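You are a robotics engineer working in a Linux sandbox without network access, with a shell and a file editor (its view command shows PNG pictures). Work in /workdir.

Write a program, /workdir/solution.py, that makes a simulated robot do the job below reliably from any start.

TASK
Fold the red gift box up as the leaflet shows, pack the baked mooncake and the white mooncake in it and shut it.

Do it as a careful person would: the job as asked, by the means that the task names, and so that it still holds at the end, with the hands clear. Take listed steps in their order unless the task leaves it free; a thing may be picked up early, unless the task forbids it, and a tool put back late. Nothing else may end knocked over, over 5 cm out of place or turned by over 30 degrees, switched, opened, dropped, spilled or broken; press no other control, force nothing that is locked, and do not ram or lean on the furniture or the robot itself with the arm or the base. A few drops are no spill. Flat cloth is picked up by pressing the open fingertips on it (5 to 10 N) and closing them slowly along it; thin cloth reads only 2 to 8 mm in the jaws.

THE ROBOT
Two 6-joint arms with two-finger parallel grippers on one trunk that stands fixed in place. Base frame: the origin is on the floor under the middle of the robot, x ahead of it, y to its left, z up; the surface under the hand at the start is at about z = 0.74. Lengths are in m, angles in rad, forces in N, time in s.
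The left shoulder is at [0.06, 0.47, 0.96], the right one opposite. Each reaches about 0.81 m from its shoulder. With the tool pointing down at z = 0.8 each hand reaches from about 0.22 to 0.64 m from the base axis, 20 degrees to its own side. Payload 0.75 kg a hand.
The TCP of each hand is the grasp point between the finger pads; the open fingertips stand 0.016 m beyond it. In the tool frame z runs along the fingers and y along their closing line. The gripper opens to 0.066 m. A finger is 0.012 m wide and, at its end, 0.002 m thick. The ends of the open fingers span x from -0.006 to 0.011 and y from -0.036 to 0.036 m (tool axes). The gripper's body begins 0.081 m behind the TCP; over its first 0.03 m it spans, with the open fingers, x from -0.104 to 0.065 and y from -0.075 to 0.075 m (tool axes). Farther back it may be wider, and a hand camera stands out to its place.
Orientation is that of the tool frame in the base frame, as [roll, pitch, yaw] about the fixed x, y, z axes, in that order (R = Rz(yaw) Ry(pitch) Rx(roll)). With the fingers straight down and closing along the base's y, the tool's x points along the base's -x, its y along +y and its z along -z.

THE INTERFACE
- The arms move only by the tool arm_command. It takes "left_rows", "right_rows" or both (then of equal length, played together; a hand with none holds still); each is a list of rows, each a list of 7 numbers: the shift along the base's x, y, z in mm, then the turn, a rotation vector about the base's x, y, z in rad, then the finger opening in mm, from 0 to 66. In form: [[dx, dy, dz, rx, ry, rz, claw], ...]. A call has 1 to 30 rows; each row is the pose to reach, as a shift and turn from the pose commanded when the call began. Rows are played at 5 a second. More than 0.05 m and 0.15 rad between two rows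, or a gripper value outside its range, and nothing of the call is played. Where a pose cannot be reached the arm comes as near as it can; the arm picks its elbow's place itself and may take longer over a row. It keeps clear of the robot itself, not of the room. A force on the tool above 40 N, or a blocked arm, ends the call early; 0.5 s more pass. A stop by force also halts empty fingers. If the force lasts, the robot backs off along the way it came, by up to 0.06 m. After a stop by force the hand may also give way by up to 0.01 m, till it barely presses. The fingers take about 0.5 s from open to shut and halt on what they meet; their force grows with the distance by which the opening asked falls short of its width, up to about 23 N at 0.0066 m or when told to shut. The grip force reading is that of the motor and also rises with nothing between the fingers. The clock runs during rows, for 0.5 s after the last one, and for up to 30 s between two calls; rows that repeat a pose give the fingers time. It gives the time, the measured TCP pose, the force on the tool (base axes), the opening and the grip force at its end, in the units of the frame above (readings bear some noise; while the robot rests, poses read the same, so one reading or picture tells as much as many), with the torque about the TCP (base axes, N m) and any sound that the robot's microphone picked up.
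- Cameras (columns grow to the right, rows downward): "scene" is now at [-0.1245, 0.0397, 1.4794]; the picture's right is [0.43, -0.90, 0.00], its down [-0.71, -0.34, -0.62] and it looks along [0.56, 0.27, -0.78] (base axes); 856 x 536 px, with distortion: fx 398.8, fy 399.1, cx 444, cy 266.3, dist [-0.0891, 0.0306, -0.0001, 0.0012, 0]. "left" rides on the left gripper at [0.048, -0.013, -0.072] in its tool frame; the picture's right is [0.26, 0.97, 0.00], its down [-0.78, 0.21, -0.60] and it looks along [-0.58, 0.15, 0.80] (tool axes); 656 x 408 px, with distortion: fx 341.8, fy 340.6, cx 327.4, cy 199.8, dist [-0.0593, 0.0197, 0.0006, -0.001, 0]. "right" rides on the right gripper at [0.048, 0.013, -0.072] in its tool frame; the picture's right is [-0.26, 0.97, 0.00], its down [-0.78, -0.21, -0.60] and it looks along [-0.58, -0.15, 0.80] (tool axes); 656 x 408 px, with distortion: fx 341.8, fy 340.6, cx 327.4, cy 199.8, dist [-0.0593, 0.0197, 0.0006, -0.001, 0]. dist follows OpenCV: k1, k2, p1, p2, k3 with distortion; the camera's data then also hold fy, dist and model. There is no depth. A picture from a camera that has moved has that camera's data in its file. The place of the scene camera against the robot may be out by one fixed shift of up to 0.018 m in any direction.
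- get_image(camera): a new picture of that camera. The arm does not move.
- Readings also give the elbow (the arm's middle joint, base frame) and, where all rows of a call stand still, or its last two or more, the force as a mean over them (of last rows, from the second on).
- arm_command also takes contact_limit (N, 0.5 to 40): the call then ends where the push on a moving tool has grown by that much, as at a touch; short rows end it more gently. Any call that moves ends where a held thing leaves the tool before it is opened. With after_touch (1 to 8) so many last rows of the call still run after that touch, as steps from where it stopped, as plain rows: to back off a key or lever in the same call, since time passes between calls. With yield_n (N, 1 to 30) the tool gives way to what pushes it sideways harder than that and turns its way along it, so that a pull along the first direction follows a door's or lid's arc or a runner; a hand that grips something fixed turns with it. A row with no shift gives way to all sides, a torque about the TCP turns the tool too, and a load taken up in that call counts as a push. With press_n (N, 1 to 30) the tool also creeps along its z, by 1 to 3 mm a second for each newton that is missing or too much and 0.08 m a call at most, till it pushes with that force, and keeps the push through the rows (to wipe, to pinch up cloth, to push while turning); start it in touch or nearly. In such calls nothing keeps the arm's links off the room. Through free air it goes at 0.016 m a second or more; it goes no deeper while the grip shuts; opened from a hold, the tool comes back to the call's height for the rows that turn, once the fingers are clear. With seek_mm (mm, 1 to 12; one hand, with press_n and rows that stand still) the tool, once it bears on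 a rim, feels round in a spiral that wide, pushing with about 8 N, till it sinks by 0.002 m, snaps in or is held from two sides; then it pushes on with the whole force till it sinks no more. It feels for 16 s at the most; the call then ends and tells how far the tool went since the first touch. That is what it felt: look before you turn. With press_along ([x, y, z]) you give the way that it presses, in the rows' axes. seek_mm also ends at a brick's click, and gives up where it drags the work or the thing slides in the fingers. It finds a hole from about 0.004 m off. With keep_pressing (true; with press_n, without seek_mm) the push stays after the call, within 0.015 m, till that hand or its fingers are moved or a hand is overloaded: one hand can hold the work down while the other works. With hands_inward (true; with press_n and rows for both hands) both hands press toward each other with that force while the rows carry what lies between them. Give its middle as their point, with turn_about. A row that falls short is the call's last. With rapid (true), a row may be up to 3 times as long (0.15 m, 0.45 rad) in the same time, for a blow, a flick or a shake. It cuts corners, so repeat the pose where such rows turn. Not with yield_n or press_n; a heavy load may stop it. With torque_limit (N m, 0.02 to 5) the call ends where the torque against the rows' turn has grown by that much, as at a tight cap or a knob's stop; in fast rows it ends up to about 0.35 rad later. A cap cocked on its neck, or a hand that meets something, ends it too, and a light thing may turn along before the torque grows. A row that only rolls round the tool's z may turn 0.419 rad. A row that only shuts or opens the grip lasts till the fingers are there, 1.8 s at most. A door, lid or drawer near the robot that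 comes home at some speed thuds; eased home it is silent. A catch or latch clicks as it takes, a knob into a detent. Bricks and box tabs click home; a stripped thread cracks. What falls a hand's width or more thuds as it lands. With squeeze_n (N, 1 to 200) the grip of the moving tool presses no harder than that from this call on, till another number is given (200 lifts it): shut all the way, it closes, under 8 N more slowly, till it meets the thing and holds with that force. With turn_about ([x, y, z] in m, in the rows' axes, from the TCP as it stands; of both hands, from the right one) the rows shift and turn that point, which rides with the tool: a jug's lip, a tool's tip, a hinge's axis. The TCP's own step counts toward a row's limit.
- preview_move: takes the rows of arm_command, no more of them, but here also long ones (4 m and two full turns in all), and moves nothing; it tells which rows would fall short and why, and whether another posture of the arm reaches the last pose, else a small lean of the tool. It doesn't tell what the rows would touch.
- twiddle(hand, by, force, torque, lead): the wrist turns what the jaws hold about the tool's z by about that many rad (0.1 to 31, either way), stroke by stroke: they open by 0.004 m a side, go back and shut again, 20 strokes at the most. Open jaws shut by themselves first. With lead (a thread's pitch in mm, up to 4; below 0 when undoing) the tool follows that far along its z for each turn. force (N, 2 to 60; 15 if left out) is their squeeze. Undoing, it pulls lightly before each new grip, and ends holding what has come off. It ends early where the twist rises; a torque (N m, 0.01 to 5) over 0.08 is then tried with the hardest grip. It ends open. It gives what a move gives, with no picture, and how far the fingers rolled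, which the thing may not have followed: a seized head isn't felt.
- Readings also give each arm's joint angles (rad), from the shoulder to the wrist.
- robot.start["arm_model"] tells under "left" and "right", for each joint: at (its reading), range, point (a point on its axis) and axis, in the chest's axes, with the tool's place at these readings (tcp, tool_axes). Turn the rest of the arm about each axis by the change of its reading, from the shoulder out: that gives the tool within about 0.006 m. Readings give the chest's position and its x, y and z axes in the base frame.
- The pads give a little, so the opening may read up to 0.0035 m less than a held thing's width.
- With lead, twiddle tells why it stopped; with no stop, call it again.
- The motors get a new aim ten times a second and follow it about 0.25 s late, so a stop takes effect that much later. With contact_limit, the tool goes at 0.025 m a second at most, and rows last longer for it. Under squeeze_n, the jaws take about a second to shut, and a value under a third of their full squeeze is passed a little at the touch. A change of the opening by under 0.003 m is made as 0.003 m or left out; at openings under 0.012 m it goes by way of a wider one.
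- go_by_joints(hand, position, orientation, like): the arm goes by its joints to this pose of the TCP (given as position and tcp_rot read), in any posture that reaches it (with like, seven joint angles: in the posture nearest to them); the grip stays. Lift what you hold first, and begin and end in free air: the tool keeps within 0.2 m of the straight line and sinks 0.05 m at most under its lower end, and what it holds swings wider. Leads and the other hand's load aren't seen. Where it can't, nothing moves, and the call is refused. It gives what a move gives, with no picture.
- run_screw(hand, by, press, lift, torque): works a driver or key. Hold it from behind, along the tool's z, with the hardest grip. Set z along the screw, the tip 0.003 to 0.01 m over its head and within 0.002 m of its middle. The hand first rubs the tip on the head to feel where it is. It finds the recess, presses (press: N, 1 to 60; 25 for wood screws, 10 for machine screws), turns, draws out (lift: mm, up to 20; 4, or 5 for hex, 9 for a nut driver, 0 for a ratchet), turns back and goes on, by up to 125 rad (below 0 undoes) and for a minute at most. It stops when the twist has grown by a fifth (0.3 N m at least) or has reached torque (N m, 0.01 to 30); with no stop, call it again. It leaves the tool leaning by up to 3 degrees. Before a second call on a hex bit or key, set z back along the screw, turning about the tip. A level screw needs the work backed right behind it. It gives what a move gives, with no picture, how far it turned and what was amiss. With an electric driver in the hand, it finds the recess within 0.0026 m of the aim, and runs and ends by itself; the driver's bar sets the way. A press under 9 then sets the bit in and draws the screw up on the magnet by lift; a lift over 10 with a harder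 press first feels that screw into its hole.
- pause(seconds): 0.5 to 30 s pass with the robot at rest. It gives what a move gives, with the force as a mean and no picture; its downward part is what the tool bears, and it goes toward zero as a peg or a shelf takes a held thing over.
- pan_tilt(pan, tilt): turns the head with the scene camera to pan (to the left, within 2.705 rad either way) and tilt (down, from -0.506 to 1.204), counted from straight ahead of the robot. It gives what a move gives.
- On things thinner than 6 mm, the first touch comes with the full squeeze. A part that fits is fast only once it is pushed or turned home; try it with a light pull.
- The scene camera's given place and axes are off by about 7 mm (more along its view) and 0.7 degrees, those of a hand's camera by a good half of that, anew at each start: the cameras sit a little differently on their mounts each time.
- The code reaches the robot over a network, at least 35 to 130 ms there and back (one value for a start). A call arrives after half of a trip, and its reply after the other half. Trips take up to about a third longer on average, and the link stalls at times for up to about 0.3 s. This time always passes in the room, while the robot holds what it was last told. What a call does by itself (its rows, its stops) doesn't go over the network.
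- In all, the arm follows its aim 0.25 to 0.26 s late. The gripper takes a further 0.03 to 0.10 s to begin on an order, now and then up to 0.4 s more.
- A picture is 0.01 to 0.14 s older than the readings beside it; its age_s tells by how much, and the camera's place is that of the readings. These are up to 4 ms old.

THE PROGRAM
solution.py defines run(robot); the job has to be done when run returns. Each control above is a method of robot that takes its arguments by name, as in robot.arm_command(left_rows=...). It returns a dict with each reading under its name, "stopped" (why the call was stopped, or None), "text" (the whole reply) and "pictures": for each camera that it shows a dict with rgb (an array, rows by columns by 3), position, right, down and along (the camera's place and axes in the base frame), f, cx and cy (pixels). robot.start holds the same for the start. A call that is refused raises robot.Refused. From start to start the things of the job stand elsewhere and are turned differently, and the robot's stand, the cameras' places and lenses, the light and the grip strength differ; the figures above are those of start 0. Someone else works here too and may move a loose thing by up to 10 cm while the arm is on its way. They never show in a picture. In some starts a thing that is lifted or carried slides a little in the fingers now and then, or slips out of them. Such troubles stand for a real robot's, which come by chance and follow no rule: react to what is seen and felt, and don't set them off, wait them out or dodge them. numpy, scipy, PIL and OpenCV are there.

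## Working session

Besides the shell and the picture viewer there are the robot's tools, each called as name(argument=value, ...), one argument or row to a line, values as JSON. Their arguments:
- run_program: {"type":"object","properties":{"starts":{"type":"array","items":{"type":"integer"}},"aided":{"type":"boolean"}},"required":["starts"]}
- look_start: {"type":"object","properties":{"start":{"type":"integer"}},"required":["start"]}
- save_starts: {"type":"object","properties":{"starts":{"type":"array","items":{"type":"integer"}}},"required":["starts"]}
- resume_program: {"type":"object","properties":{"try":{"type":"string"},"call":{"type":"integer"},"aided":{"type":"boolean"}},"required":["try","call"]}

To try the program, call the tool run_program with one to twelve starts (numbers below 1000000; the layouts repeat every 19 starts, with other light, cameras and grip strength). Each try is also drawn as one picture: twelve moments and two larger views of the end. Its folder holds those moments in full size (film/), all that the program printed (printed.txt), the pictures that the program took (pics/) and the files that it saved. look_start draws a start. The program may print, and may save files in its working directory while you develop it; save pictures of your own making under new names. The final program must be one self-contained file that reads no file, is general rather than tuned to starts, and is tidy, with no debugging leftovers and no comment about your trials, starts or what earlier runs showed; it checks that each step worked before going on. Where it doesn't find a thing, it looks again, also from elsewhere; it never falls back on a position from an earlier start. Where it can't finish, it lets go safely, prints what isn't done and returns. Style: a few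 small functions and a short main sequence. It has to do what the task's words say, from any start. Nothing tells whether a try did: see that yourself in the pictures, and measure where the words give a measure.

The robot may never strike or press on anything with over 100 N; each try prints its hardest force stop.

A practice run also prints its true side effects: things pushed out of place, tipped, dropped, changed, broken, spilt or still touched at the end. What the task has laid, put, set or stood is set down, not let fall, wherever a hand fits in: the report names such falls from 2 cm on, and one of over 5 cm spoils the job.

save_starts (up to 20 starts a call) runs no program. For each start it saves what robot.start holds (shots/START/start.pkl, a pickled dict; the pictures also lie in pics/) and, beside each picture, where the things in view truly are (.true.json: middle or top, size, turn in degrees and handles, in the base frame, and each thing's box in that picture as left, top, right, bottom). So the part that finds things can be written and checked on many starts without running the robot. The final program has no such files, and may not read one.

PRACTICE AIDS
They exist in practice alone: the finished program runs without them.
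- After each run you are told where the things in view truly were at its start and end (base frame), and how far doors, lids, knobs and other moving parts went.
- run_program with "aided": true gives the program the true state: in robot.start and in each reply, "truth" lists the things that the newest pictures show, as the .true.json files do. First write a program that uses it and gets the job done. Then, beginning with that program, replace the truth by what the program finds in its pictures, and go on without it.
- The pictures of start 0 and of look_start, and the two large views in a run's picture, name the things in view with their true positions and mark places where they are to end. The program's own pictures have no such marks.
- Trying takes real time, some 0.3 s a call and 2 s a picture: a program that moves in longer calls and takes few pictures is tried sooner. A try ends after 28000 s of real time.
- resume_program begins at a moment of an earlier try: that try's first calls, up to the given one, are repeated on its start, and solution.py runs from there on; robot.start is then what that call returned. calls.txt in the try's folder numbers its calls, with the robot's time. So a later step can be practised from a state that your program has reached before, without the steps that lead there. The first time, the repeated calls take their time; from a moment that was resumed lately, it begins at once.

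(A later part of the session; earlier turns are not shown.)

```bash
cd /workdir; cat dev/steps.py
```

```text
# ---------------------------------------------------------------- folding
WORK_X, NEAREST_X, ONE_HAND_Y, TWO_HANDS_Y, LID_Y = 405, 385, 160, 50, -70      # where the box lies for each kind of work
# How far the free edge is from the crease, where along it a finger may go, where the other hand may hold the card,
# where the box lies meanwhile, the angle to bend it to, and the angle that must stay.
FLAPS = {
    'side': (50.5, (0, -18, 18, -36, 36), [(0, -20), (0, -36), (0, 20), (0, 36)], TWO_HANDS_Y, 162, 87),
    'top': (55, (0, -15, 15)),
    'front': (106.2, (0, -15, 15), [(0, 15), (0, 0), (0, 28)], TWO_HANDS_Y, 88, 30),
    'wing': (42.1, (0,), [(-10, 150), (-30, 150), (-10, 125), (-10, 175), (-40, 125)], LID_Y, 160, 90),
    'flap': (42.1, (0, -40, 40), [(45, 160), (-45, 160), (35, 150), (-35, 150)], LID_Y, 95, 42),
}
OTHER_PLACES = [(0, 0), (0, 0), (15, -25), (-10, 25), (25, 0), (0, -35)]        # added after so many mishaps
# A spot on the blank's edge, the point of its long axis about which a push there turns it, and what must lie flat.
SHOVES = [((66, 215), -57, ('back', 186.1)), ((77, -138), 121, ('front', 106.2))]


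def bearing(vector):
    return np.degrees(np.arctan2(vector[1], vector[0]))


def raised(T, height):
    return frame(p=Z * height) @ T


def Move(arm, path, penalty=0.0, **details):
    return SimpleNamespace(arm=arm, path=path, penalty=penalty, **details)


def holds(world, spots, tilts=(15, 30, 40, 47)):
    """Ways of pressing the card down at one of these spots."""
    moves = []
    for arm, (rank, spot) in product(world.arms, enumerate(spots)):
        point = apply(world.box(), (*spot, CARD)[:3])
        home = bearing(SHOULDER[arm.side] - point)
        for azimuth, tilt in product(home + np.array([-50, -25, 0, 25, 50]), tilts):
            moves.append(Move(arm, [(fingertip(lean(azimuth, tilt, azimuth + 90), point), 0)], 0.05 * rank, point=point))
    return moves


def pair(world, moves, spare, holders, bends, what):
    """The best of these moves together with a way for the other hand to hold the box, clear of the card as it bends."""
    obstacles, pairs = np.vstack([world.obstacles(changed=bend) for bend in [()] + bends]), []
    usable = {arm: world.rank([holder for holder in holders if holder.arm is not arm], obstacles) for arm in world.arms}
    for move in world.rank([move for move in moves if usable[move.arm]], world.obstacles(spare))[:30]:
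        if pairs and move.cost + move.penalty > pairs[0][0]:
            break
        swept = np.vstack([hull(T, gap, 6) for T, gap, *_ in move.path[::len(move.path) // 8 + 1]])
        for holder in world.rank(usable[move.arm], np.vstack([obstacles, swept]))[:1]:
            lever = abs(np.cross(holder.point - move.point, move.line)[2]) if hasattr(move, 'line') else 0
            pairs.append((move.cost + move.penalty + 0.7 * holder.cost ** 2 + holder.penalty + lever / 100, move, holder))
            pairs.sort(key=lambda pair: pair[0])
    if not pairs:
        raise Trouble(f'no room to {what}')
    return pairs[0][1:]


def hold(world, move, force=15):
    T, gap = move.path[0]
    world.travel(move.arm, raised(T, 25), gap)
    world.check(move.arm)
    move.arm.follow([(T,), (T, gap, -Z * force)], 7)
    world.loosen(2, 1)


def skim(world, move, force, pace):
    """Press the fingertips down, draw them along the move's path at the height where they touched, and lift them."""
    arm = move.arm
    world.park(world.other(arm))
    hold(world, move, force)
    touch = (arm.pose() - arm.aim)[2, 3]
    arm.follow([(raised(T, touch), 0, -force * Z) for T, _ in move.path[1:]], pace)
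    lag = (arm.aim - arm.pose())[:3, 3] * (1, 1, 0)
    SKIM[:]=arm.side[0],'touch %.1f'%touch,'lag',lag[:2],'dz %.1f'%(arm.pose()-arm.aim)[2,3],'F',np.array(arm.reply[arm.side+'_wrist_force']).round(),'reach %.0f'%np.hypot(*(arm.aim[:3,3]-SHOULDER[arm.side])[:2])  #D
    arm.follow([(frame(p=lag) @ arm.aim, None, -force * Z), (frame(p=lag / 2) @ arm.aim,)], 7)
    arm.rise(75)


def placed(places, points):
    """Points of the box's frame as they lie with the box at each of these places (x, y, yaw)."""
    x, y, z = np.transpose(points)
    flat = (x + 1j * y) * np.exp(1j * places[:, 2:]) + places[:, :1] + 1j * places[:, 1:2]
    return np.stack([flat.real, flat.imag, TABLE + z + 0 * flat.real], -1)


def crowding(world, places):
    """How far the box would stray from the free part of the table at each of these places."""
    points = placed(places, carry(fold(world.angles), OUTLINE[0][::5], OUTLINE[1][::5]))
    room = np.min([world.beyond(points) - 24, points[..., 0] - 120]
                  + [np.linalg.norm((points - cake)[..., :2], axis=2) - CAKE_RADIUS - 15 for cake in world.cakes.values()], (0, 2))
    return np.maximum(-room, 0)


def berths(world, wish):
    """Places to which the box might be dragged, and how crowded the way to each is."""
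    shifts = np.array([(0, 0, 0), *product(range(-180, 181, 9), range(-280, 281, 14), [0])], float)
    shifts[1:, :2] += (wish - world.place[:2] + (4.5, 7)) % (9, 14) - (4.5, 7)
    return world.place + shifts, sum(crowding(world, world.place + share * shifts) for share in (0.33, 0.66))


def haul(world, goal):
    """Take the box by its locked front wall and slide it, square to the robot, to this place; False if no hand can."""
    goal = np.r_[goal[:2], goal[2] - wrapped(goal[2])]
    grips = [fingertip(rot(Y, slant) @ lean(0, 0, heading), (0, -48.2, 38)) for slant in range(-30, 31, 15) for heading in (90, -90)]
    moves = [Move(arm, [(world.box(place) @ T, 30) for place in np.linspace(world.place, goal, 4)], abs(T[0, 2]) / 4)
             for arm, T in product(world.arms, grips) if world.locked]
    for move in world.rank(moves, world.obstacles(list(PANELS)))[:1]:
        arm, start = move.arm, move.path[0][0]
        world.park(world.other(arm))
        world.travel(arm, raised(start, 60), 30)
        world.check(arm)
        arm.go(raised(start, 24), pace=15)
        arm.settle()
        arm.follow([(start,)] + [(start, 0)] * 4, 15, squeeze_n=12)
        g=arm.opening  #D
        arm.follow([(T,) for T, _ in move.path[1:]], 8)
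        arm.settle(2)
        arm.follow([(arm.aim, 30)] * 3 + [(raised(arm.aim, 80), 66)], 15, squeeze_n=200)
        world.loosen(4, 3)
        world.place[:] = goal
        world.inspect(arm)
        print('   haul',arm.side[0],'cost %.2f grip %.1f'%(move.cost,g),'to',goal[:2].round(),'miss',(world.place-goal)[:2].round(),'yaw %.0f'%np.degrees(world.place[2]),tstr(arm.reply))  #D
        return True
    return False


def drag(world, goal):
    """Slide the box to this place under pressed fingertips, unless it can be taken by its wall."""
    if haul(world, goal):
        return
    spots = [(0, 0), (0, 30), (0, -30)] + [(0, 149)] * int(world.angles['back'] < 4)
    shift = np.r_[goal[:2] - world.place[:2], 0]
    moves = [move for move in world.rank(holds(world, spots, (0, 15, 30, 42)), world.obstacles())
             if move.point[0] + min(shift[0], 0) > world.edge + 25]
    for move in moves:
        move.path = [(frame(p=share * shift) @ move.path[0][0], 0) for share in np.linspace(0, 1, 4)]
        move.penalty += move.cost / 2
    move = best(world, moves, world.obstacles(list(PANELS)), 'slide the box')
    skim(world, move, 13, 12)
    world.loosen(2 + np.linalg.norm(shift) / 12, 3)
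    world.place[:] = goal
    world.inspect(move.arm)
    print('   drag',shift[:2].round(),'to',goal[:2].round(),'miss',(world.place-goal)[:2].round(),'yaw %.0f %.0f'%tuple(np.degrees([goal[2],world.place[2]])),*SKIM)  #D


def swung(places, pivot, turn):
    """These places of the box after it has turned by so many degrees about a point of its long axis."""
    after = places + (0, 0, np.radians(turn))
    after[:, :2] += (placed(places, [(0, pivot, 0)]) - placed(after, [(0, pivot, 0)]))[:, 0, :2]
    return after


def shoves(world, place, spot, pivot, turn):
    """The usable ways for shut fingertips to slide on the table and push this spot of the blank's edge round."""
    stages, moves = [(0, 20)] + [(turn * share, 5) for share in np.linspace(0, 1, 6)], []
    points = [placed(swung(place[None], pivot, angle), [spot + room * np.sign(spot[0]) * X])[0, 0] for angle, room in stages]
    for arm, swing, more, roll in product(world.arms, (0, -45, 45), (0, 12, -12), (90, 30, 150)):
        homes = [SHOULDER[arm.side] - point for point in points]
        turns = [lean(bearing(home) + swing, np.interp(np.hypot(*home[:2]), (480, 690), (3, 30)) + more, bearing(home) + roll)
                 for home in homes]
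        moves.append(Move(arm, [(fingertip(R, point), 0) for R, point in zip(turns, points)], abs(swing) / 300))
    with world.supposing(place):
        return world.rank(moves, world.obstacles([name for name in family(['lid']) if world.angles[name] < 25]))


def shove(world, move, spot, pivot, turn):
    NOTE('shove', move)  #D
    skim(world, move, 4, 8)
    goal=swung(world.place[None], pivot, turn)[0]  #D
    world.place[:] = swung(world.place[None], pivot, turn)[0]
    world.loosen(4 + abs(turn) / 5, 2 + abs(turn) / 10)
    world.inspect(move.arm)
    print('   shove',spot[:2],'%.0f'%turn,'to',goal[:2].round(),'miss',(world.place-goal)[:2].round(),'yaw %.0f %.0f'%tuple(np.degrees([goal[2],world.place[2]])),*SKIM)  #D


def turn_box(world, wish, askew):
    """One step toward turning the box square: a shove at one end, or a drag that makes room for one; False if neither can be."""
    places, crowd = berths(world, wish)
    distance, options = np.linalg.norm((places - world.place)[:, :2], axis=1), []
    for ((x, y), pivot, panel), most in product(SHOVES, (50, 35, 20)):
        if abs(slope(world, *panel)) > 12:
            continue
        turn = -np.clip(askew, -most, most)
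        spot = np.array([x * np.sign(turn * y), y, 0])
        cost = crowd + (50 + 0.3 * distance) * (distance > 0) - 3 * abs(turn) + 60 * max(world.mishaps - 1, 0) * world.dice.random()
        for share in (0, 0.4, 0.8, 1.1):
            after = swung(places, pivot, share * turn)
            finger = placed(after, [spot + np.sign(spot[0]) * X * (5 if share else 20)])[:, 0]
            reach = np.min([np.linalg.norm((finger - shoulder)[:, :2], axis=1) for shoulder in SHOULDER.values()], 0)
            stray = np.max([max(world.edge + 18, 222) - finger[:, 0], 80 - world.beyond(finger), reach - 670,
                            (350 - reach) / 2, world.edge + 70 - after[:, 0], 0 * reach], 0)
            cost = cost + crowding(world, after) ** 2 / 10 + 10 * stray
        cost += 0.15 * np.linalg.norm(after[:, :2] - wish, axis=1)
        options += [(cost[i], i, spot, pivot, turn) for i in cost.argsort()[:8]]
    for cost, i, *how in sorted(options, key=lambda option: option[0]):
        for move in shoves(world, places[i], *how):
            print('  turn plan %.0f'%cost,places[i][:2]-world.place[:2],how)  #D
            drag(world, places[i]) if distance[i] else shove(world, move, *how)
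            return True
    return False


def slide(world, y):
    """Bring the box, square to the robot, to this distance to the left."""
    wish = np.add((max(WORK_X, world.edge + 100), y), OTHER_PLACES[world.mishaps])
    drags = 0
    for _ in range(30):
        askew = np.degrees(wrapped(world.place[2]))
        places, crowd = berths(world, wish)
        cost = (np.linalg.norm((places[:, :2] - wish) * (1.3, 1), axis=1) + crowd + crowding(world, places) ** 2 / 5
                + 6 * np.maximum(max(world.edge + 95, NEAREST_X) - places[:, 0], 0))
        if abs(askew) > 3 + 2 * drags and haul(world, places[cost.argmin()]):
            drags += 1
        elif not (abs(askew) > 8 + drags and turn_box(world, wish, askew)):
            if cost[0] < cost.min() + 18 + 5 * drags:
                return
            drag(world, places[cost.argmin()])
            drags += 1
    raise Trouble('the box does not slide')


def station(world, y, plan):
    """Slide the box to this distance to the left, and on from there till the hands have room; gives their moves."""
    def awkward(place):
        with world.supposing(place), suppress(Trouble):
            return max(move.cost for move in plan())
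        return 2

    slide(world, y)
    for bearable in (0.9, 0.96, 1):
        with suppress(Trouble):
            moves = plan()
            if max(move.cost for move in moves) < bearable:
                NOTE('', *moves)  #D
                return moves
        places = world.place + sorted(product((0, -16, 16, -32, 32), (0, -28, 28, -56, 56), [0]), key=np.linalg.norm)
        costs = []
        for place in places[1:][(crowding(world, places) < 18)[1:] & (places[1:, 0] > world.edge + 80)]:
            costs.append((awkward(place), *place))
            if costs[-1][0] < 0.78:
                break
        if costs and min(costs)[0] < awkward(world.place) - 0.05:
            drag(world, np.array(min(costs)[1:]))
    return plan()


def best(world, moves, obstacles, what):
    moves = world.rank(moves, obstacles)
    if not moves:
        raise Trouble(f'no room to {what}')
    return moves[0]


def on_flap(hinge, length, how, angle, gap=66, bite=0.0):
    """The pose with the finger at the lower edge of a flap at this angle, its tip reaching so far past that edge."""
    R, finger, along = how
    out, up = rot(-Y, angle) @ X, rot(-Y, angle) @ Z
    face = unit(hinge[:3, :3].T @ R @ (0, finger * 0.09, -1) * (1, 0, 1))
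    point = length * out - CARD / 2 * up + along * Y - bite * (face if face[0] < out[0] else out)
    return fingertip(R, apply(hinge, point), finger, gap)


def arc(hinge, length, how, start, end):
    """The way of a finger that pushes a flap over by its face."""
    path = []
    for angle in np.linspace(start, end, int((end - start) / 7) + 2):
        bite = max(np.clip(length * np.sin(np.radians(start)) - 1, 0, 12), np.interp(angle, (45, 75), (0, 12)))
        push = rot(-Y, angle) @ (-np.interp(angle, (30, 70), (5, 0)), 0, min(0.3 * (angle - start), 0.08 * angle))
        gap = np.interp(angle, (15, 55, 140), (66, 30, 24))
        path.append((on_flap(hinge, length, how, angle, gap, bite), gap, hinge[:3, :3] @ push))
    return path


def sweeps(world, name, length, alongs, end):
    hinge, moves = world.hinge(name), []
    out, side = hinge[:3, 0], hinge[:3, 1]
    for arm, along, tilt, slant, finger in product(world.arms, alongs, (10, 18), range(-40, 41, 10), (1, -1)):
        how = rot(side, tilt) @ rot(out, slant) @ lean(0, 0, bearing(finger * out)), finger, along
        if strain(arm.side, fingertip(how[0], hinge[:3, 3])) < 1.2:
            moves.append(Move(arm, arc(hinge, length, how, slope(world, name, length), end), abs(slant) / 150, how=how,
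                              point=apply(hinge, along * Y), line=out))
    return moves


def slope(world, name, length):
    """The angle at which a flap's far edge stands, seen from its hinge; there may be more creases between."""
    _, hinge, away, _ = PANELS[name]
    x, y = np.add(hinge, np.multiply(away, length - 2))
< truncated lines 289-441 >
... = world.hinge(name), []
        for arm, finger, turn, tilt in product(world.arms, (1, -1), (-50, 0, 50), (0, 10, 18, 26)):
            how = lean(bearing(SHOULDER[arm.side] - hinge[:3, 3]) + turn, tilt, 0)[:, 2], finger
            path = [straddle(hinge, *how, *stage, 0) for stage in ((-15, 1), (45, 1), (100, 1), (35, 0), (165, 0))]
            moves.append(Move(arm, path, 4 * (1 - abs(how[0] @ hinge[:3, 1])), how=how))
        return pair(world, moves, [name, PANELS[name][0]], holds(world, spots), [{name: 90}], 'fold the ' + name)

    for _ in range(4):
        move, holder = station(world, TWO_HANDS_Y, plan)
        arm = move.arm
        world.park(arm)
        hold(world, holder, 15)
        world.travel(arm, raised(move.path[0][0], 55), 66)
        world.check(arm)
        if world.angles[name] < 40:
            turn_ear(world, arm, name, move.how, 100, True)
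            world.look(arm)
            print(name,'seen %.1f'%world.angles[name],tstr(arm.reply))  #D
        turn_ear(world, arm, name, move.how, 165, False)
        world.inspect(arm, name)
        holder.arm.rise(40)
        print(name,'seen %.1f'%world.angles[name],tstr(arm.reply))  #D
        if world.angles[name] > 72:
            return
    raise Trouble(f'the {name} does not stay in')


def roll_over(world, how, upright, end):
    """The way of a fingertip that rolls the front wall up and over while the other finger comes down behind it."""
    slant, finger, along = how
    hinge, path = world.hinge('front'), []
    out, side = hinge[:3, 0], hinge[:3, 1]
    front, bent = world.angles['front'], world.angles['top'] + world.angles['inner']
    stages = [(a, bent, 3 * (a - front) / (upright - front)) for a in np.arange(front - 8, upright, 8)]
    stages += [(upright, b, min(3 + (b - bent) / 10, 5)) for b in np.linspace(bent, end, int((end - bent) / 11) + 2)]
    for front, bent, force in stages:
        top, total = np.interp(bent, (0, 105, 152, 180), (0, 92, 95, 58)), front + bent
        panel = world.box() @ fold({'front': front, 'top': top, 'inner': bent - top})['inner']
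        tilt = np.interp(total, (60, 180, 250), (30, 15, 0))
        R = rot(side, tilt) @ rot(out, slant) @ lean(0, 0, bearing(finger * out))
        tip = apply(panel, (along, -109.6 - np.interp(total, (60, 150, 230), (44, 41, 38)), 0))
        points = apply(inv(panel), tip + (FINGER - TIP) * (1, -finger, 1) @ R.T)
        tip -= panel[:3, 2] * points[abs(points[:, 1] + 134) < 25, 2].max()
        gap = (CARD / 2 + np.interp(total, (170, 210), (8, 0)) - (tip - hinge[:3, 3]) @ out) / np.cos(np.radians(tilt))
        gap = np.clip(gap, 45 if total < 180 else 0, 66)
        push = panel[:3, 2] * max(force, 0)
        push = push * (total < 235) - out * (push @ out) * (180 < total < 235)
        path.append((frame(R, tip - R @ (TIP - Y * finger * gap / 2)), gap, push))
    return path


def pinch_wall(world, arm, R):
    """Squeeze the foot of the inner wall out to the slots, rocking the hand to ease the tabs along and in."""
    def astride(gap, height, tilt=0):
        return fingertip(rot(world.box()[:3, 0], tilt) @ R, apply(world.box(), (0, gap / 2 - 53, height)))

    arm.follow([(astride(31, 5), 31, -10 * Z)] * 2 + [(astride(31, 9), 31)], 5, squeeze_n=8)
    print(' seat',fine(arm.reply))  #D
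    arm.follow([(astride(max(gap + 5, 9), 9), gap) for gap in (24, 21, 18, 15, 12, 9, 6, 0, 0, 0)], 8, squeeze_n=200)
    print(' shut',arm.opening,fine(arm.reply))  #D
    for tilt in (6, -6, 4, -7):
        arm.follow([(astride(9, 9, tilt), 0)] * 2, 4)
        print(' tilt',tilt,arm.opening,fine(arm.reply),arm.clicks)  #D
    arm.go(astride(9, 9, -3), 30, squeeze_n=200)
    arm.go(astride(9, 70), 30, pace=15)
    print(' open',fine(arm.reply))  #D
    top = fingertip(R, apply(world.box(), (0, -46, 54)))
    arm.go(raised(top, 10), 0)
    arm.settle()
    arm.follow([(top,), (top, 0, -24 * Z), (top, 0, -24 * Z)], 6)
    print(' press',fine(arm.reply),arm.clicks)  #D
    arm.rise(40)


def lock_front(world):
    """Roll the front wall over its ears and press it down until both its tabs click into the bottom."""
    wall, clicks = family(['front']), world.clicks()

    def plan():
        moves = [Move(arm, roll_over(world, (slant, finger, 0), 90, 180), abs(slant) / 100, how=(slant, finger, 0))
                 for arm, slant, finger in product(world.arms, range(-30, 31, 10), (1, -1))]
        return pair(world, moves, wall + ['fear+', 'fear-'], holds(world, [(0, 30), (0, 40), (0, 20)]),
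                    [{'front': 90, 'top': 45}, {'front': 90, 'top': 90}], 'lock the front wall')

    for _ in range(4):
        move, holder = station(world, TWO_HANDS_Y, plan)
        arm, R = move.arm, move.path[-1][0][:3, :3]
        world.park(arm)
        hold(world, holder, 15)
        world.handled = wall
        if world.angles['front'] < 75:
            world.travel(arm, frame(p=12 * world.hinge('front')[:3, 0] + 30 * Z) @ move.path[0][0], 66)
            world.check(arm)
            path = roll_over(world, move.how, 90, 150)
            arm.go(*path[0], pace=12)
            arm.follow(path, 6, squeeze_n=10)
            print(' rolled',fine(arm.reply))  #D
        else:
            world.travel(arm, fingertip(R, apply(world.box(), (0, -40, 70))), 40)
        pinch_wall(world, arm, R)
        holder.arm.rise(70)
        world.loosen(3, 1)
        world.locked = world.clicks() >= clicks + 2
        for name, angle in zip(wall + ['side+', 'side-', 'fear+', 'fear-'], (89.5, 85, 94, 91, 91, 89.6, 89.6)):
            world.expect(name, angle, 0 if world.locked else 3)
        if world.locked:
            world.handled = []
            return world.inspect(arm)
        world.inspect(arm, *wall)
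    raise Trouble('the front wall does not lock')


def lid_angles(world, total):
    """The back wall's and the lid's angles when the lid is pushed to this angle to the table."""
    back = min(total - max(world.angles['lid'], 0), 89)
    return {'back': back, 'lid': total - back}


def touching(world, name, angles, R, spot, finger=0, gap=0):
    """The pose with this fingertip at a spot of the lid or flap, and the finger just touching its outside."""
    panel, ends = world.panel(name, angles), np.array(PANELS[name][3])[:, 1]
    T = frame(R, apply(panel, (0, spot, 0)) - R @ (TIP + Y * finger * gap / 2))
    _, along, depth = apply(inv(panel), hull(T, gap)[len(BODY):]).T
    return frame(p=-panel[:3, 2] * depth[(ends.min() < along) & (along < ends.max() + 2)].max()) @ T, gap


def with_wall_hold(world, moves, what):
    """The left hand's best move at the lid, and a press on the front wall by the right one, leaning well away."""
    point, obstacles = apply(world.box(), (0, -47, 54.3)), world.obstacles(list(PANELS))
    holders = [Move(world.right, [(fingertip(world.box()[:3, :3] @ lean(-90, tilt, 0), point), 0)], (58 - tilt) / 20)
               for tilt in (58, 53, 48)]
    return best(world, moves, obstacles, what), best(world, holders, obstacles, 'hold the box')


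def push_lid(world, move, holder):
    """Push the lid along the move's path; the holding hand pushes back, lest the box tip over toward it."""
    (T, gap, *_), behind = move.path[0], world.box()[:3, 1]
    world.park(move.arm)
    hold(world, holder, 22)
    world.travel(move.arm, frame(p=40 * behind) @ T, gap)
    move.arm.go(frame(p=12 * behind) @ T, pace=15)
    move.arm.settle()
    world.handled = ['back', 'lid']
    move.arm.follow(move.path[:4], 8)
    holder.arm.go(push=5.5 * behind - 22 * Z, pace=4)
    rep(world,move.arm,' 4')  #D
    move.arm.follow(move.path[4:], 8)
    rep(world,move.arm,' in')  #D


def wing_grips(world):
    moves = []
    for arm, (s, wing), flip, tilt in product(world.arms, ((1, 'wing+'), (-1, 'wing-')), (0, 180), (0, 15, -15)):
        R = world.panel(wing)[:3, :3] @ rot(Z, tilt) @ rot(Y, -90 * s) @ rot(Z, 90 + flip)
        points = [apply(world.panel(wing, {'back': angle}), (103 * s, 153, CARD / 2)) for angle in range(0, 49, 8)]
        moves.append(Move(arm, [(frame(R, point - R @ TIP), 24) for point in points], abs(tilt) / 100))
    return pair(world, moves, family(['back']), holds(world, [(0, 15), (0, 5), (0, 25)]), [{'back': 48}], 'lift the lid')


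def lift_lid(world):
    """Take the flat lid by a wing and lift it so far that a finger gets under it afterwards."""
    move, holder = station(world, LID_Y, lambda: wing_grips(world))
    arm, path = move.arm, [T for T, _ in move.path]
    world.park(arm)
    hold(world, holder, 15)
    world.travel(arm, raised(path[0], 45), 24)
    world.handled = ['back']
    arm.go(path[0], pace=10)
    arm.follow([(path[0], 0)] * 3, 20, squeeze_n=8)
    arm.follow([(T,) for T in path[1:]], 8)
    print('   lifted',arm.opening,tstr(arm.reply))  #D
    arm.follow([(path[4],), (path[2],), (path[2], 24), (path[2],), (raised(path[2], 60),)], 12, squeeze_n=200)
    world.expect('back', 14, 6)
    return holder.arm


def lid_pushes(world):
    totals = np.linspace(world.angles['back'] + world.angles['lid'], 99, 16)
    moves = [Move(world.left, [touching(world, 'lid', lid_angles(world, total),
                                        world.box()[:3, :3] @ lean(azimuth, 49 - total / 7, azimuth + flip), 188) for total in totals],
                  abs(azimuth - 90) / 200) for azimuth, flip in product((70, 90, 110, 130), (90, -90))]
    return with_wall_hold(world, moves, 'raise the back wall')


def stand_back(world):
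    """Push the lid at its far end until the back wall stands against its ears."""
    move, holder = station(world, LID_Y, lambda: lid_pushes(world))
    push_lid(world, move, holder)
    world.robot.pause(seconds=3)
    move.arm.follow(move.path[:4:-1], 15)
    holder.arm.go(push=-10 * Z)
    move.arm.go(frame(p=55 * world.box()[:3, 1]) @ move.arm.aim, pace=15)
    world.expect('back', 42, 6)
    return holder.arm


def raise_back(world):
    for _ in range(6):
        if world.angles['back'] > 33:
            return
        arm = lift_lid(world) if slope(world, 'back', 145) < 8 else stand_back(world)
        arm.rise(70)
        world.expect('lid', 1, 4)
        world.loosen(3, 1)
        world.inspect(arm, 'back', 'lid')
        print('back seen',astr(world.angles),'|',tstr(arm.reply))  #D
    raise Trouble('the back wall does not stay up')


def astride_lid(world, how, total):
    """One fingertip on the lid at this angle; once the lid is low enough, the other one backs the box from behind."""
    slant, finger = how
    R = world.box()[:3, :3] @ rot(X, -np.interp(total, (148, 184), (41, 6.5))) @ rot(Y, slant) @ lean(0, 0, -90 * finger)
    spot = np.interp(total, (85, 138, 148, 184), (186, 156, 161, 166))
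    return touching(world, 'lid', lid_angles(world, total), R, spot, finger, 66)


def together(world, *moves):
    """Play equally many (pose, opening, push) steps with both arms."""
    reply = world.robot.arm_command(**{arm.side + '_rows': arm.rows(steps) for arm, steps in moves})
    for arm, _ in moves:
        arm.take(reply)
        if reply['stopped']:
            arm.halted()
    if reply['stopped']:
        raise Trouble(f"the arms stopped short: {reply['stopped']}")


def tuck_flap(world, move, helper, R):
    """Bend the flap in against the finger behind the box, and lead its edge down behind the front wall."""
    arm, behind, force, down = move.arm, world.box()[:3, 1], 6.0, -move.arm.push[2]

    def on_flap(total, flap):
        return touching(world, 'flap', {**lid_angles(world, total), 'flap': flap}, R, 221)

    def both(*stages):
        together(world, (arm, [(*astride_lid(world, move.how, total + 2.5), -down * Z - push * behind) for total, _, push in stages]),
                 (helper, [(*on_flap(total, flap), push * behind) for total, flap, push in stages]))
        rep(world,helper,' %d %d %.0f'%tuple(stages[-1])); print('       l err',(inv(world.box())@arm.pose()-inv(world.box())@arm.aim)[:3,3],down)  #D

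    flap = world.angles['flap']
    over = on_flap(146, flap - 32)[0]
    helper.follow([(helper.aim,), (frame(p=8 * Z - 45 * behind) @ helper.aim,), (frame(p=-35 * behind) @ over,), (over,)], 14)
    both(*np.linspace((146, flap - 26, 0), (147, 80, 3), 8))
    both(*np.linspace((147, 80, 3), (147, 118, force), 6))
    for _ in range(5):
        miss = (helper.aim - helper.pose() - arm.aim + arm.pose())[:3, 3] @ behind
        if miss < 1.5:
            break
        force += min(miss / 2, 3)
        both(*[(147, 118, force)] * 2)
    both(*np.linspace((147, 118, force), (161, 110, force), 8))
    for _ in range(3):
        miss = (arm.pose() - arm.aim)[2, 3]
        if miss < 1:
            break
        down += min(miss, 3)
        both(*[(161, 110, force)] * 2)
    both(*np.linspace((161, 110, force), (161, 70, 0), 3))
    helper.go(frame(p=30 * Z - 30 * behind) @ helper.aim, pace=15)


def lid_closers(world):
    totals = np.linspace(min(world.angles['back'] + world.angles['lid'], 135), 148, 16)
    pushes = [np.interp(total, (totals[0], 140), (0, 1)) * (-2.5 * world.box()[:3, 1] - 6 * Z) for total in totals]
    moves = [Move(world.left, [(*astride_lid(world, how, total), push) for total, push in zip(totals, pushes)],
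                  abs(how[0]) / 100, how=how) for how in product((0, -12, 12), (1, -1))]
    return with_wall_hold(world, moves, 'shut the lid')


def lower_lid(world):
    """Push the lid down; the other hand first holds the front wall, then tucks the flap in behind it."""
    move, holder = station(world, LID_Y, lambda: lid_closers(world))
    arm = move.arm
    push_lid(world, move, holder)
    arm.insist(-Z, 12)
    rep(world,arm,' insist %s'%arm.push)  #D
    tuck_flap(world, move, holder.arm, holder.path[0][0][:3, :3])
    rep(world,arm,' alone')  #D
    arm.follow([(*astride_lid(world, move.how, total), -7 * Z) for total in np.linspace(164, 182, 5)], 5)
    rep(world,arm,' down')  #D
    arm.follow([(frame(p=up * Z + back * world.box()[:3, 1]) @ arm.aim, 66) for up, back in ((10, 10), (60, 20), (100, 40))], 10)
    world.loosen(5, 2)
    world.park(arm)
    return holder.arm


def stays_shut(world, arm):
    """Whether the box looks shut. Till then the hands keep clear of a lid that has sprung open again."""
    def expect(*angles):
        for name, angle in zip(('back', 'lid', 'flap'), angles):
            world.expect(name, angle, 3)

    expect(46, 38, 60)
    world.robot.pause(seconds=6)
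    for _ in world.tour(arm, (), 3):
        expect(88, 94, 84)
        if world.look(arm):
            return world.angles['back'] + world.angles['lid'] > 174
        expect(46, 38, 60)
    return False


def shut_lid(world):
    for _ in range(3):
        arm = lower_lid(world)
        if stays_shut(world, arm):
            print('shut',astr(world.angles),'|',fine(arm.reply,('back','lid','flap','wing+','wing-','bear+','bear-','front')))  #D
            return
        world.inspect(arm, 'back', 'lid', 'flap')
    raise Trouble('the lid does not stay shut')
```

resume_program(
  try="084_start0",
  call=748,
  aided=true,
)

```text
start 0: the program ran to its end; ended at 1797 s after 166 calls; force stops 0; side effects: none; picture: runs/088_start0/film.png
truly, at the start (base frame, m): red gift box middle [0.414, 0.255, 0.741], turned 141.0 degrees; baked mooncake middle [0.396, -0.024, 0.755], turned 17.0 degrees; red gift box inside top [0.413, 0.254, 0.743], turned 141.0 degrees; white mooncake middle [0.411, -0.13, 0.755], turned -55.0 degrees; red gift box right front ear middle [0.38, 0.383, 0.741], turned to -0.0 degrees (shut 90.0, open 0.0); red gift box inner wall middle [0.499, 0.36, 0.741], turned to -0.0 degrees (shut 90.0, open 0.0); red gift box wall top middle [0.481, 0.338, 0.741], turned to -0.0 degrees (shut 90.0, open 0.0); red gift box front wall middle [0.463, 0.316, 0.741], turned to -0.0 degrees (shut 90.0, open 0.0); red gift box right side middle [0.331, 0.322, 0.741], turned to -0.0 degrees (shut 90.0, open 0.0); red gift box lid flap middle [0.279, 0.086, 0.741], turned to -0.0 degrees (shut 90.0, open 0.0); gift box leaflet middle [0.592, 0.63, 0.873], turned -90.0 degrees; red gift box left lid wing middle [0.393, 0.078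, 0.741], turned to 0.0 degrees (shut 90.0, open 0.0); red gift box lid middle [0.321, 0.139, 0.741], turned to -0.0 degrees (shut 90.0, open 0.0); red gift box left front ear middle [0.546, 0.249, 0.741], turned to -0.0 degrees (shut 90.0, open 0.0); red gift box right back ear middle [0.283, 0.262, 0.741], turned to 0.0 degrees (shut 90.0, open 0.0); red gift box back wall middle [0.366, 0.195, 0.741], turned to -0.0 degrees (shut 90.0, open 0.0)
truly, at the end (base frame, m): red gift box middle [0.412, -0.071, 0.741], turned 2.0 degrees; red gift box wall top middle [0.414, -0.12, 0.793], turned to 89.2 degrees (shut 90.0, open 0.0); red gift box front wall middle [0.414, -0.123, 0.767], turned to 89.4 degrees (shut 90.0, open 0.0); red gift box inner wall middle [0.414, -0.116, 0.767], turned to 90.0 degrees (shut 90.0, open 0.0); red gift box lid flap middle [0.414, -0.111, 0.765], turned to 83.3 degrees (shut 90.0, open 0.0); red gift box left side middle [0.331, -0.074, 0.767], turned to 90.4 degrees (shut 90.0, open 0.0); red gift box left lid wing middle [0.337, -0.068, 0.772], turned to 96.6 degrees (shut 90.0, open 0.0); red gift box lid middle [0.412, -0.064, 0.789], turned to 96.3 degrees (shut 90.0, open 0.0); red gift box right front ear middle [0.466, -0.118, 0.767], turned to 89.6 degrees (shut 90.0, open 0.0); red gift box back wall middle [0.41, -0.019, 0.767], turned to 87.8 degrees (shut 90.0, open 0.0); red gift box right lid wing middle [0.486, -0.063, 0.772], turned to 98.2 degrees (shut 90.0, open 0.0); red gift box right side middle [0.493, -0.068, 0.767], turned to 90.6 degrees (shut 90.0, open 0.0); red gift box right back ear middle [0.463, -0.021, 0.767], turned to 89.5 degrees (shut 90.0, open 0.0); altar set leaflet middle [0.597, -0.131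, 0.873], turned 89.0 degrees; gift box leaflet middle [0.592, 0.63, 0.873], turned -90.0 degrees
truly, parts that move: red gift box right front ear turns from 90 (shut) to 0 (open) degrees: -0 at the start, -0 to 90.1 on the way, 89.6 at the end; red gift box inner wall turns from 90 (shut) to 0 (open) degrees: -0 at the start, -0 to 91.9 on the way, 90 at the end; red gift box wall top turns from 90 (shut) to 0 (open) degrees: -0 at the start, -0 to 90.4 on the way, 89.2 at the end; red gift box front wall turns from 90 (shut) to 0 (open) degrees: -0 at the start, -0 to 90.5 on the way, 89.4 at the end; red gift box right side turns from 90 (shut) to 0 (open) degrees: -0 at the start, -0 to 90.6 on the way, 90.6 at the end; red gift box lid flap turns from 90 (shut) to 0 (open) degrees: -0 at the start, -0 to 97.6 on the way, 83.3 at the end; red gift box left lid wing turns from 90 (shut) to 0 (open) degrees: 0 at the start, 0 to 97.9 on the way, 96.6 at the end; red gift box lid turns from 90 (shut) to 0 (open) degrees: -0 at the start, -0.2 to 96.3 on the way, 96.3 at the end
-90 cam 90
look 24 r n 192 share 0.63 mis 0.01 step [-0.2  0.2 -0.1] [-0.   0.1  0. ] back=35 flap=50
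 4 l tip [ -0.6 177.9  67.4] err [-0.5  0.5 -2.1] gap 66 F [ 0.9  1.  -3.8] | back=56 flap=51 lid=2 box [411. -70. 741.] 1 t0
 in l tip [ 2.3 57.  39.1] err [ 2.1  3.2 -2.2] gap 66 F [-3.9  5.7  2.9] | back=91 flap=51 lid=55 box [411. -70. 741.] 1 t0
 insist [ 0.  -2.5 -6. ] l tip [ 2.3 57.  39.1] err [ 2.1  3.2 -2.2] gap 66 F [-3.9  5.7  2.9] | back=91 flap=51 lid=55 box [411. -70. 741.] 1 t0
 147 80 3 r tip [  0.4 -45.4  87.2] err [ 0.4 -0.8  1.1] gap 0 F [-5.4 -4.3  4.4] | back=90 flap=73 lid=59 box [411. -70. 741.] 1 t0
       l err [ 0.5  2.6 -3.2] 6.0
 147 118 6 r tip [  2.2 -36.5  78.4] err [ 2.1 -5.   0.3] gap 0 F [-5.6 -9.1  3.9] | back=85 flap=87 lid=67 box [412. -69. 741.] 1 t0
       l err [ 0.5  2.5 -3.6] 6.0
 147 118 9 r tip [  4.  -35.2  77.8] err [ 3.9 -3.8 -0.3] gap 0 F [-4.8 -8.6  3.8] | back=84 flap=90 lid=67 box [413. -69. 741.] 1 t0
       l err [ 1.2  3.  -3.3] 6.0
 147 118 12 r tip [  3.7 -35.   77.9] err [ 3.7 -3.6 -0.2] gap 0 F [-4.9 -8.7  2.1] | back=84 flap=90 lid=67 box [413. -69. 741.] 1 t0
       l err [ 1.5  2.8 -3.3] 6.0
 147 118 15 r tip [  4.8 -34.4  77.8] err [ 4.6 -3.  -0.3] gap 0 F [-1.6 -8.6  0.7] | back=84 flap=93 lid=67 box [413. -69. 741.] 2 t0
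       l err [ 2.   2.6 -3.1] 6.0
 147 118 18 r tip [  5.8 -32.7  80.8] err [ 5.5 -1.4  2.5] gap 0 F [-1.5 -7.   1.9] | back=84 flap=97 lid=67 box [414. -70. 741.] 2 t0
       l err [ 1.7  2.1 -3. ] 6.0
 147 118 19 r tip [  6.3 -32.7  80.6] err [ 6.  -1.4  2.3] gap 0 F [-0.3 -8.6  1. ] | back=84 flap=98 lid=67 box [414. -70. 741.] 2 t0
       l err [ 1.7  1.9 -3. ] 6.0
 161 110 19 r tip [  5.  -39.3  62.2] err [ 4.8 -0.2  4.7] gap 0 F [-0.6 -5.9  3.4] | back=86 flap=96 lid=78 box [414. -70. 741.] 2 t0
       l err [ 2.3  0.7 -2. ] 6.0
 161 70 0 r tip [  0.9 -53.2  62.9] err [ 0.9 -0.2 -1.3] gap 0 F [ 4.   2.8 -5.2] | back=86 flap=96 lid=78 box [412. -72. 741.] 2 t0
       l err [-0.3 -0.  -2.2] 6.0
 alone l tip [-0.4 54.2 39.8] err [-0.3 -0.  -2.2] gap 66 F [-4.3  5.5  3.7] | back=86 flap=96 lid=78 box [412. -72. 741.] 2 t0
 down l tip [-0.  55.8 39.6] err [ 0.   1.1 -2.5] gap 66 F [-5.4 10.1  1.8] | back=88 flap=84 lid=96 box [412. -72. 741.] 2 t0
look 25 r n 243 share 0.70 mis 0.04 step [-2.5 -0.8 -0.5] [-0.   0.7 -0.9] back=90 flap=84 lid=94
shut back=90 flap=84 lid=94 | back=87.8 lid=96.3 flap=83.3 wing+=98.2 wing-=96.6 bear+=89.5 bear-=89.5 front=89.4 tab [-44.06, 0.63]
```

```bash
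cd /workdir; sed -n 286,445p dev/steps.py
```

```text
    """The angle at which a flap's far edge stands, seen from its hinge; there may be more creases between."""
    _, hinge, away, _ = PANELS[name]
    x, y = np.add(hinge, np.multiply(away, length - 2))
    last = list(PANELS)[CHART[int(y) + 250, int(x) + 250]]
    out, _, up = apply(inv(world.hinge(name)) @ world.panel(last), (x, y, CARD / 2))
    return np.degrees(np.arctan2(up, out))


def pinch(hinge, length, how, angle, slack):
    """The pose and opening with one fingertip on the card behind a crease and the other at the flap's edge."""
    slant, finger, along = how
    out, side = hinge[:3, 0], hinge[:3, 1]
    pin = np.array([length - 63, along, CARD / 2])
    span = rot(-Y, angle) @ (length + slack, along, 0.5 - CARD / 2) - pin
    gap = min(np.linalg.norm(span), 66)
    R = rot(side, -np.degrees(np.arctan2(span[2], span[0]))) @ rot(out, slant) @ lean(0, 0, bearing(finger * out))
    return fingertip(R, apply(hinge, pin), -finger, gap), gap


def prise(world, name, length, alongs):
    """Pin the card with one finger, nip the edge of a flat flap with the other and tip it up, so that it stays ajar."""
    def plan():
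        moves = [Move(arm, [pinch(world.hinge(name), length, how, angle, 3) for angle in (0, 38)], abs(how[0]) / 100, how=how)
                 for arm, how in product(world.arms, product(range(-36, 37, 12), (1, -1), alongs))]
        return [best(world, moves, world.obstacles(family([name])), 'lift the ' + name)]

    def at(angle, slack):
        return pinch(world.hinge(name), length, move.how, angle, slack)[0]

    move, = station(world, ONE_HAND_Y, plan)
    arm, press = move.arm, -30 * Z
    world.park(world.other(arm))
    world.travel(arm, raised(at(0, 3), 40), 66)
    world.inspect(arm)
    arm.go(raised(at(0, 3), 4), pace=15)
    arm.settle()
    world.handled = [name]
    arm.follow([(at(0, 3),), (at(0, 3), 66, press)], 8)
    arm.follow([(at(0, -1), 42, press)] * 2, 13, squeeze_n=8 if name in ('top', 'flap') else 6.5)
    g0=arm.opening  #D
    rep(world,arm,'     0',move.how[1])  #D
    for g in ((3,7,12,20),(29,38)):
        arm.follow([(at(angle, -1), 42, press) for angle in g], 8)
        rep(world,arm,'     %d'%g[-1],move.how[1])  #D
    print('   prise',name,'%.1f %.1f'%(g0,arm.opening),tstr(arm.reply))  #D
    arm.follow([(at(38, 6), 66, press / 6), (at(38, 6), 66), (raised(at(34, 6), 10),), (raised(at(20, 6), 45),)], 15)
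    world.expect(name, 14, 5)
    world.loosen(6, 2)
    world.inspect(arm, name)
    print('   prised',astr(world.angles),'|',tstr(arm.reply))  #D


def sweep(world, name, length, alongs, spots, y, end):
    """Push a lifted flap over to this angle, hold it there a while and let it come back; the other hand holds the box."""
    move, holder = station(world, y, lambda: pair(world, sweeps(world, name, length, alongs, end), family([name]),
                                                  holds(world, spots), [{name: end * i / 5} for i in (2, 3, 4, 5)], 'fold the ' + name))
    arm, out, rest = move.arm, world.hinge(name)[:3, 0], 0.58 * end
    ears = family([name])[1:] * name.startswith('side')
    world.park(arm)
    hold(world, holder, 18)
    world.travel(arm, frame(p=15 * out + 45 * Z) @ move.path[0][0], 66)
    world.check(arm)
    print('   before',astr(world.angles),'|',tstr(arm.reply))  #D
    path = arc(world.hinge(name), length, move.how, slope(world, name, length), end)
    arm.follow([(frame(p=12 * out + 20 * Z) @ path[0][0], 66), (frame(p=5 * out + 3 * Z) @ path[0][0],)], 20)
    arm.settle()
    world.handled = [name, *ears]
    arm.follow(path, 6, squeeze_n=200)
    rep(world, arm, ' end', move.how[1])  #D
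    arm.insist(world.hinge(name)[:3, :3] @ rot(-Y, end) @ Z, np.interp(end, (90, 150), (6, 30)))
    rep(world, arm, ' end', move.how[1]); print(arm.push)  #D
    world.robot.pause(seconds=3)
    back = arc(world.hinge(name), length, move.how, rest - 8, end)[::-1]
    arm.follow([(frame(p=out * 12 * i / len(back)) @ T, gap) for i, (T, gap, _) in enumerate(back)], 15)
    arm.rise(50, 66)
    holder.arm.rise(40)
    for ear in ears:
        world.expect(ear, -30, 8)
    world.expect(name, rest, 8)
    world.loosen(2, 1)
    world.inspect(arm, name, *ears)
    print(name,'seen',astr(world.angles),'|',tstr(arm.reply))  #D


def lift_edge(world, name):
    length, alongs = FLAPS[name.strip('+-')][:2]
    for _ in range(5):
        if np.radians(slope(world, name, length)) * length > 5:
            return
        prise(world, name, length, alongs[:3])
    raise Trouble(f'the edge of the {name} does not lift')


def crease(world, name):
    """Bend a flap so far over that it stays up."""
    length, alongs, spots, y, end, enough = FLAPS[name.strip('+-')]
    for _ in range(4):
        if world.angles[name] > enough:
            return
        lift_edge(world, 'top' if name == 'front' and world.angles[name] < 4 else name)
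        sweep(world, name, length, alongs, [(-x if '-' in name else x, y) for x, y in spots], y, end)
    if world.angles[name] < enough - 6:
        raise Trouble(f'the {name} does not stay up')


def straddle(hinge, axis, finger, angle, inside, clear):
    """The pose and opening with one finger behind an ear at this angle and the other inside or outside its side."""
    axis, turn, up = hinge[:3, :3].T @ axis, rot(-Y, angle), np.sign(hinge[2, 1]) * Y
    faces = [(turn @ X * (40 if inside else 36), -turn @ Z, 0, finger),
             (-16 * X, Z, clear, -finger) if inside else (-X * np.interp(angle, (30, 100), (22, 34)), -Z, clear, -finger)]
    tips = [point + 10 * normal for point, normal, _, _ in faces]
    for _ in range(4):
        across = tips[0] - tips[1] - axis * ((tips[0] - tips[1]) @ axis)
        gap, across = min(np.linalg.norm(across), 66), unit(across) * finger
        R = np.array([np.cross(across, axis), across, axis]).T
        T = frame(R, np.mean(tips, 0) - R @ TIP)
        for tip, (point, normal, room, side) in zip(tips, faces):
            points = apply(T, (FINGER + Y * gap / 2) * (1, side, 1))
            tip += normal * (CARD / 2 + room - ((points[points @ up < 27] - point) @ normal).min())
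    return hinge @ T, gap


def round_corner(world, name, how, start, end, inside):
    """The way of two fingers that turn an ear; they first tip its side out a little, and at last set it upright."""
    side, path = PANELS[name][0], []
    now = world.angles[side]
    for angle in np.linspace(start - 15, end, int((end - start) / 9) + 3):
        tipped = np.interp(angle, (start - 15, start + 10), (now, min(now, 82))) if inside else np.interp(angle, (110, end), (now, 91))
        clear = np.interp(angle, (start - 15, start + (5 if inside else 60)), (6, 0))
        path.append(straddle(world.hinge(name, {side: tipped}), *how, angle, inside, clear))
    return path


def turn_ear(world, arm, name, how, end, inside):
    path = round_corner(world, name, how, world.angles[name], end, inside)
    (T, gap), rest, side = path[0], 0.56 * end, PANELS[name][0]
    world.travel(arm, raised(T, 45), gap)
    world.handled = [name]
    arm.go(T, pace=12)
    arm.follow(path, 6, squeeze_n=10)
    rep(world,arm,'   in')  #D
    world.robot.pause(seconds=2)
    world.expect(side, min(world.angles[side], 82) if inside else 90, 4)
    arm.follow(round_corner(world, name, how, rest - 5, end, inside)[::-1], 12, squeeze_n=200)
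    arm.rise(45, 66)
    world.expect(name, rest, 6)
    world.loosen(2, 1)


def fold_ear(world, name):
    """Bend an ear in against a finger inside its side, then pinch it flat to the side, so that it stays turned in."""
    x, y = np.sign(PANELS[name][1]) * (-1, 1)
    spots = [(40 * x, 20 * y), (40 * x, -20 * y), (0, -30 * y), (45 * x, 62 * y)]

    def plan():
        hinge, moves = world.hinge(name), []
        for arm, finger, turn, tilt in product(world.arms, (1, -1), (-50, 0, 50), (0, 10, 18, 26)):
            how = lean(bearing(SHOULDER[arm.side] - hinge[:3, 3]) + turn, tilt, 0)[:, 2], finger
            path = [straddle(hinge, *how, *stage, 0) for stage in ((-15, 1), (45, 1), (100, 1), (35, 0), (165, 0))]
            moves.append(Move(arm, path, 4 * (1 - abs(how[0] @ hinge[:3, 1])), how=how))
```

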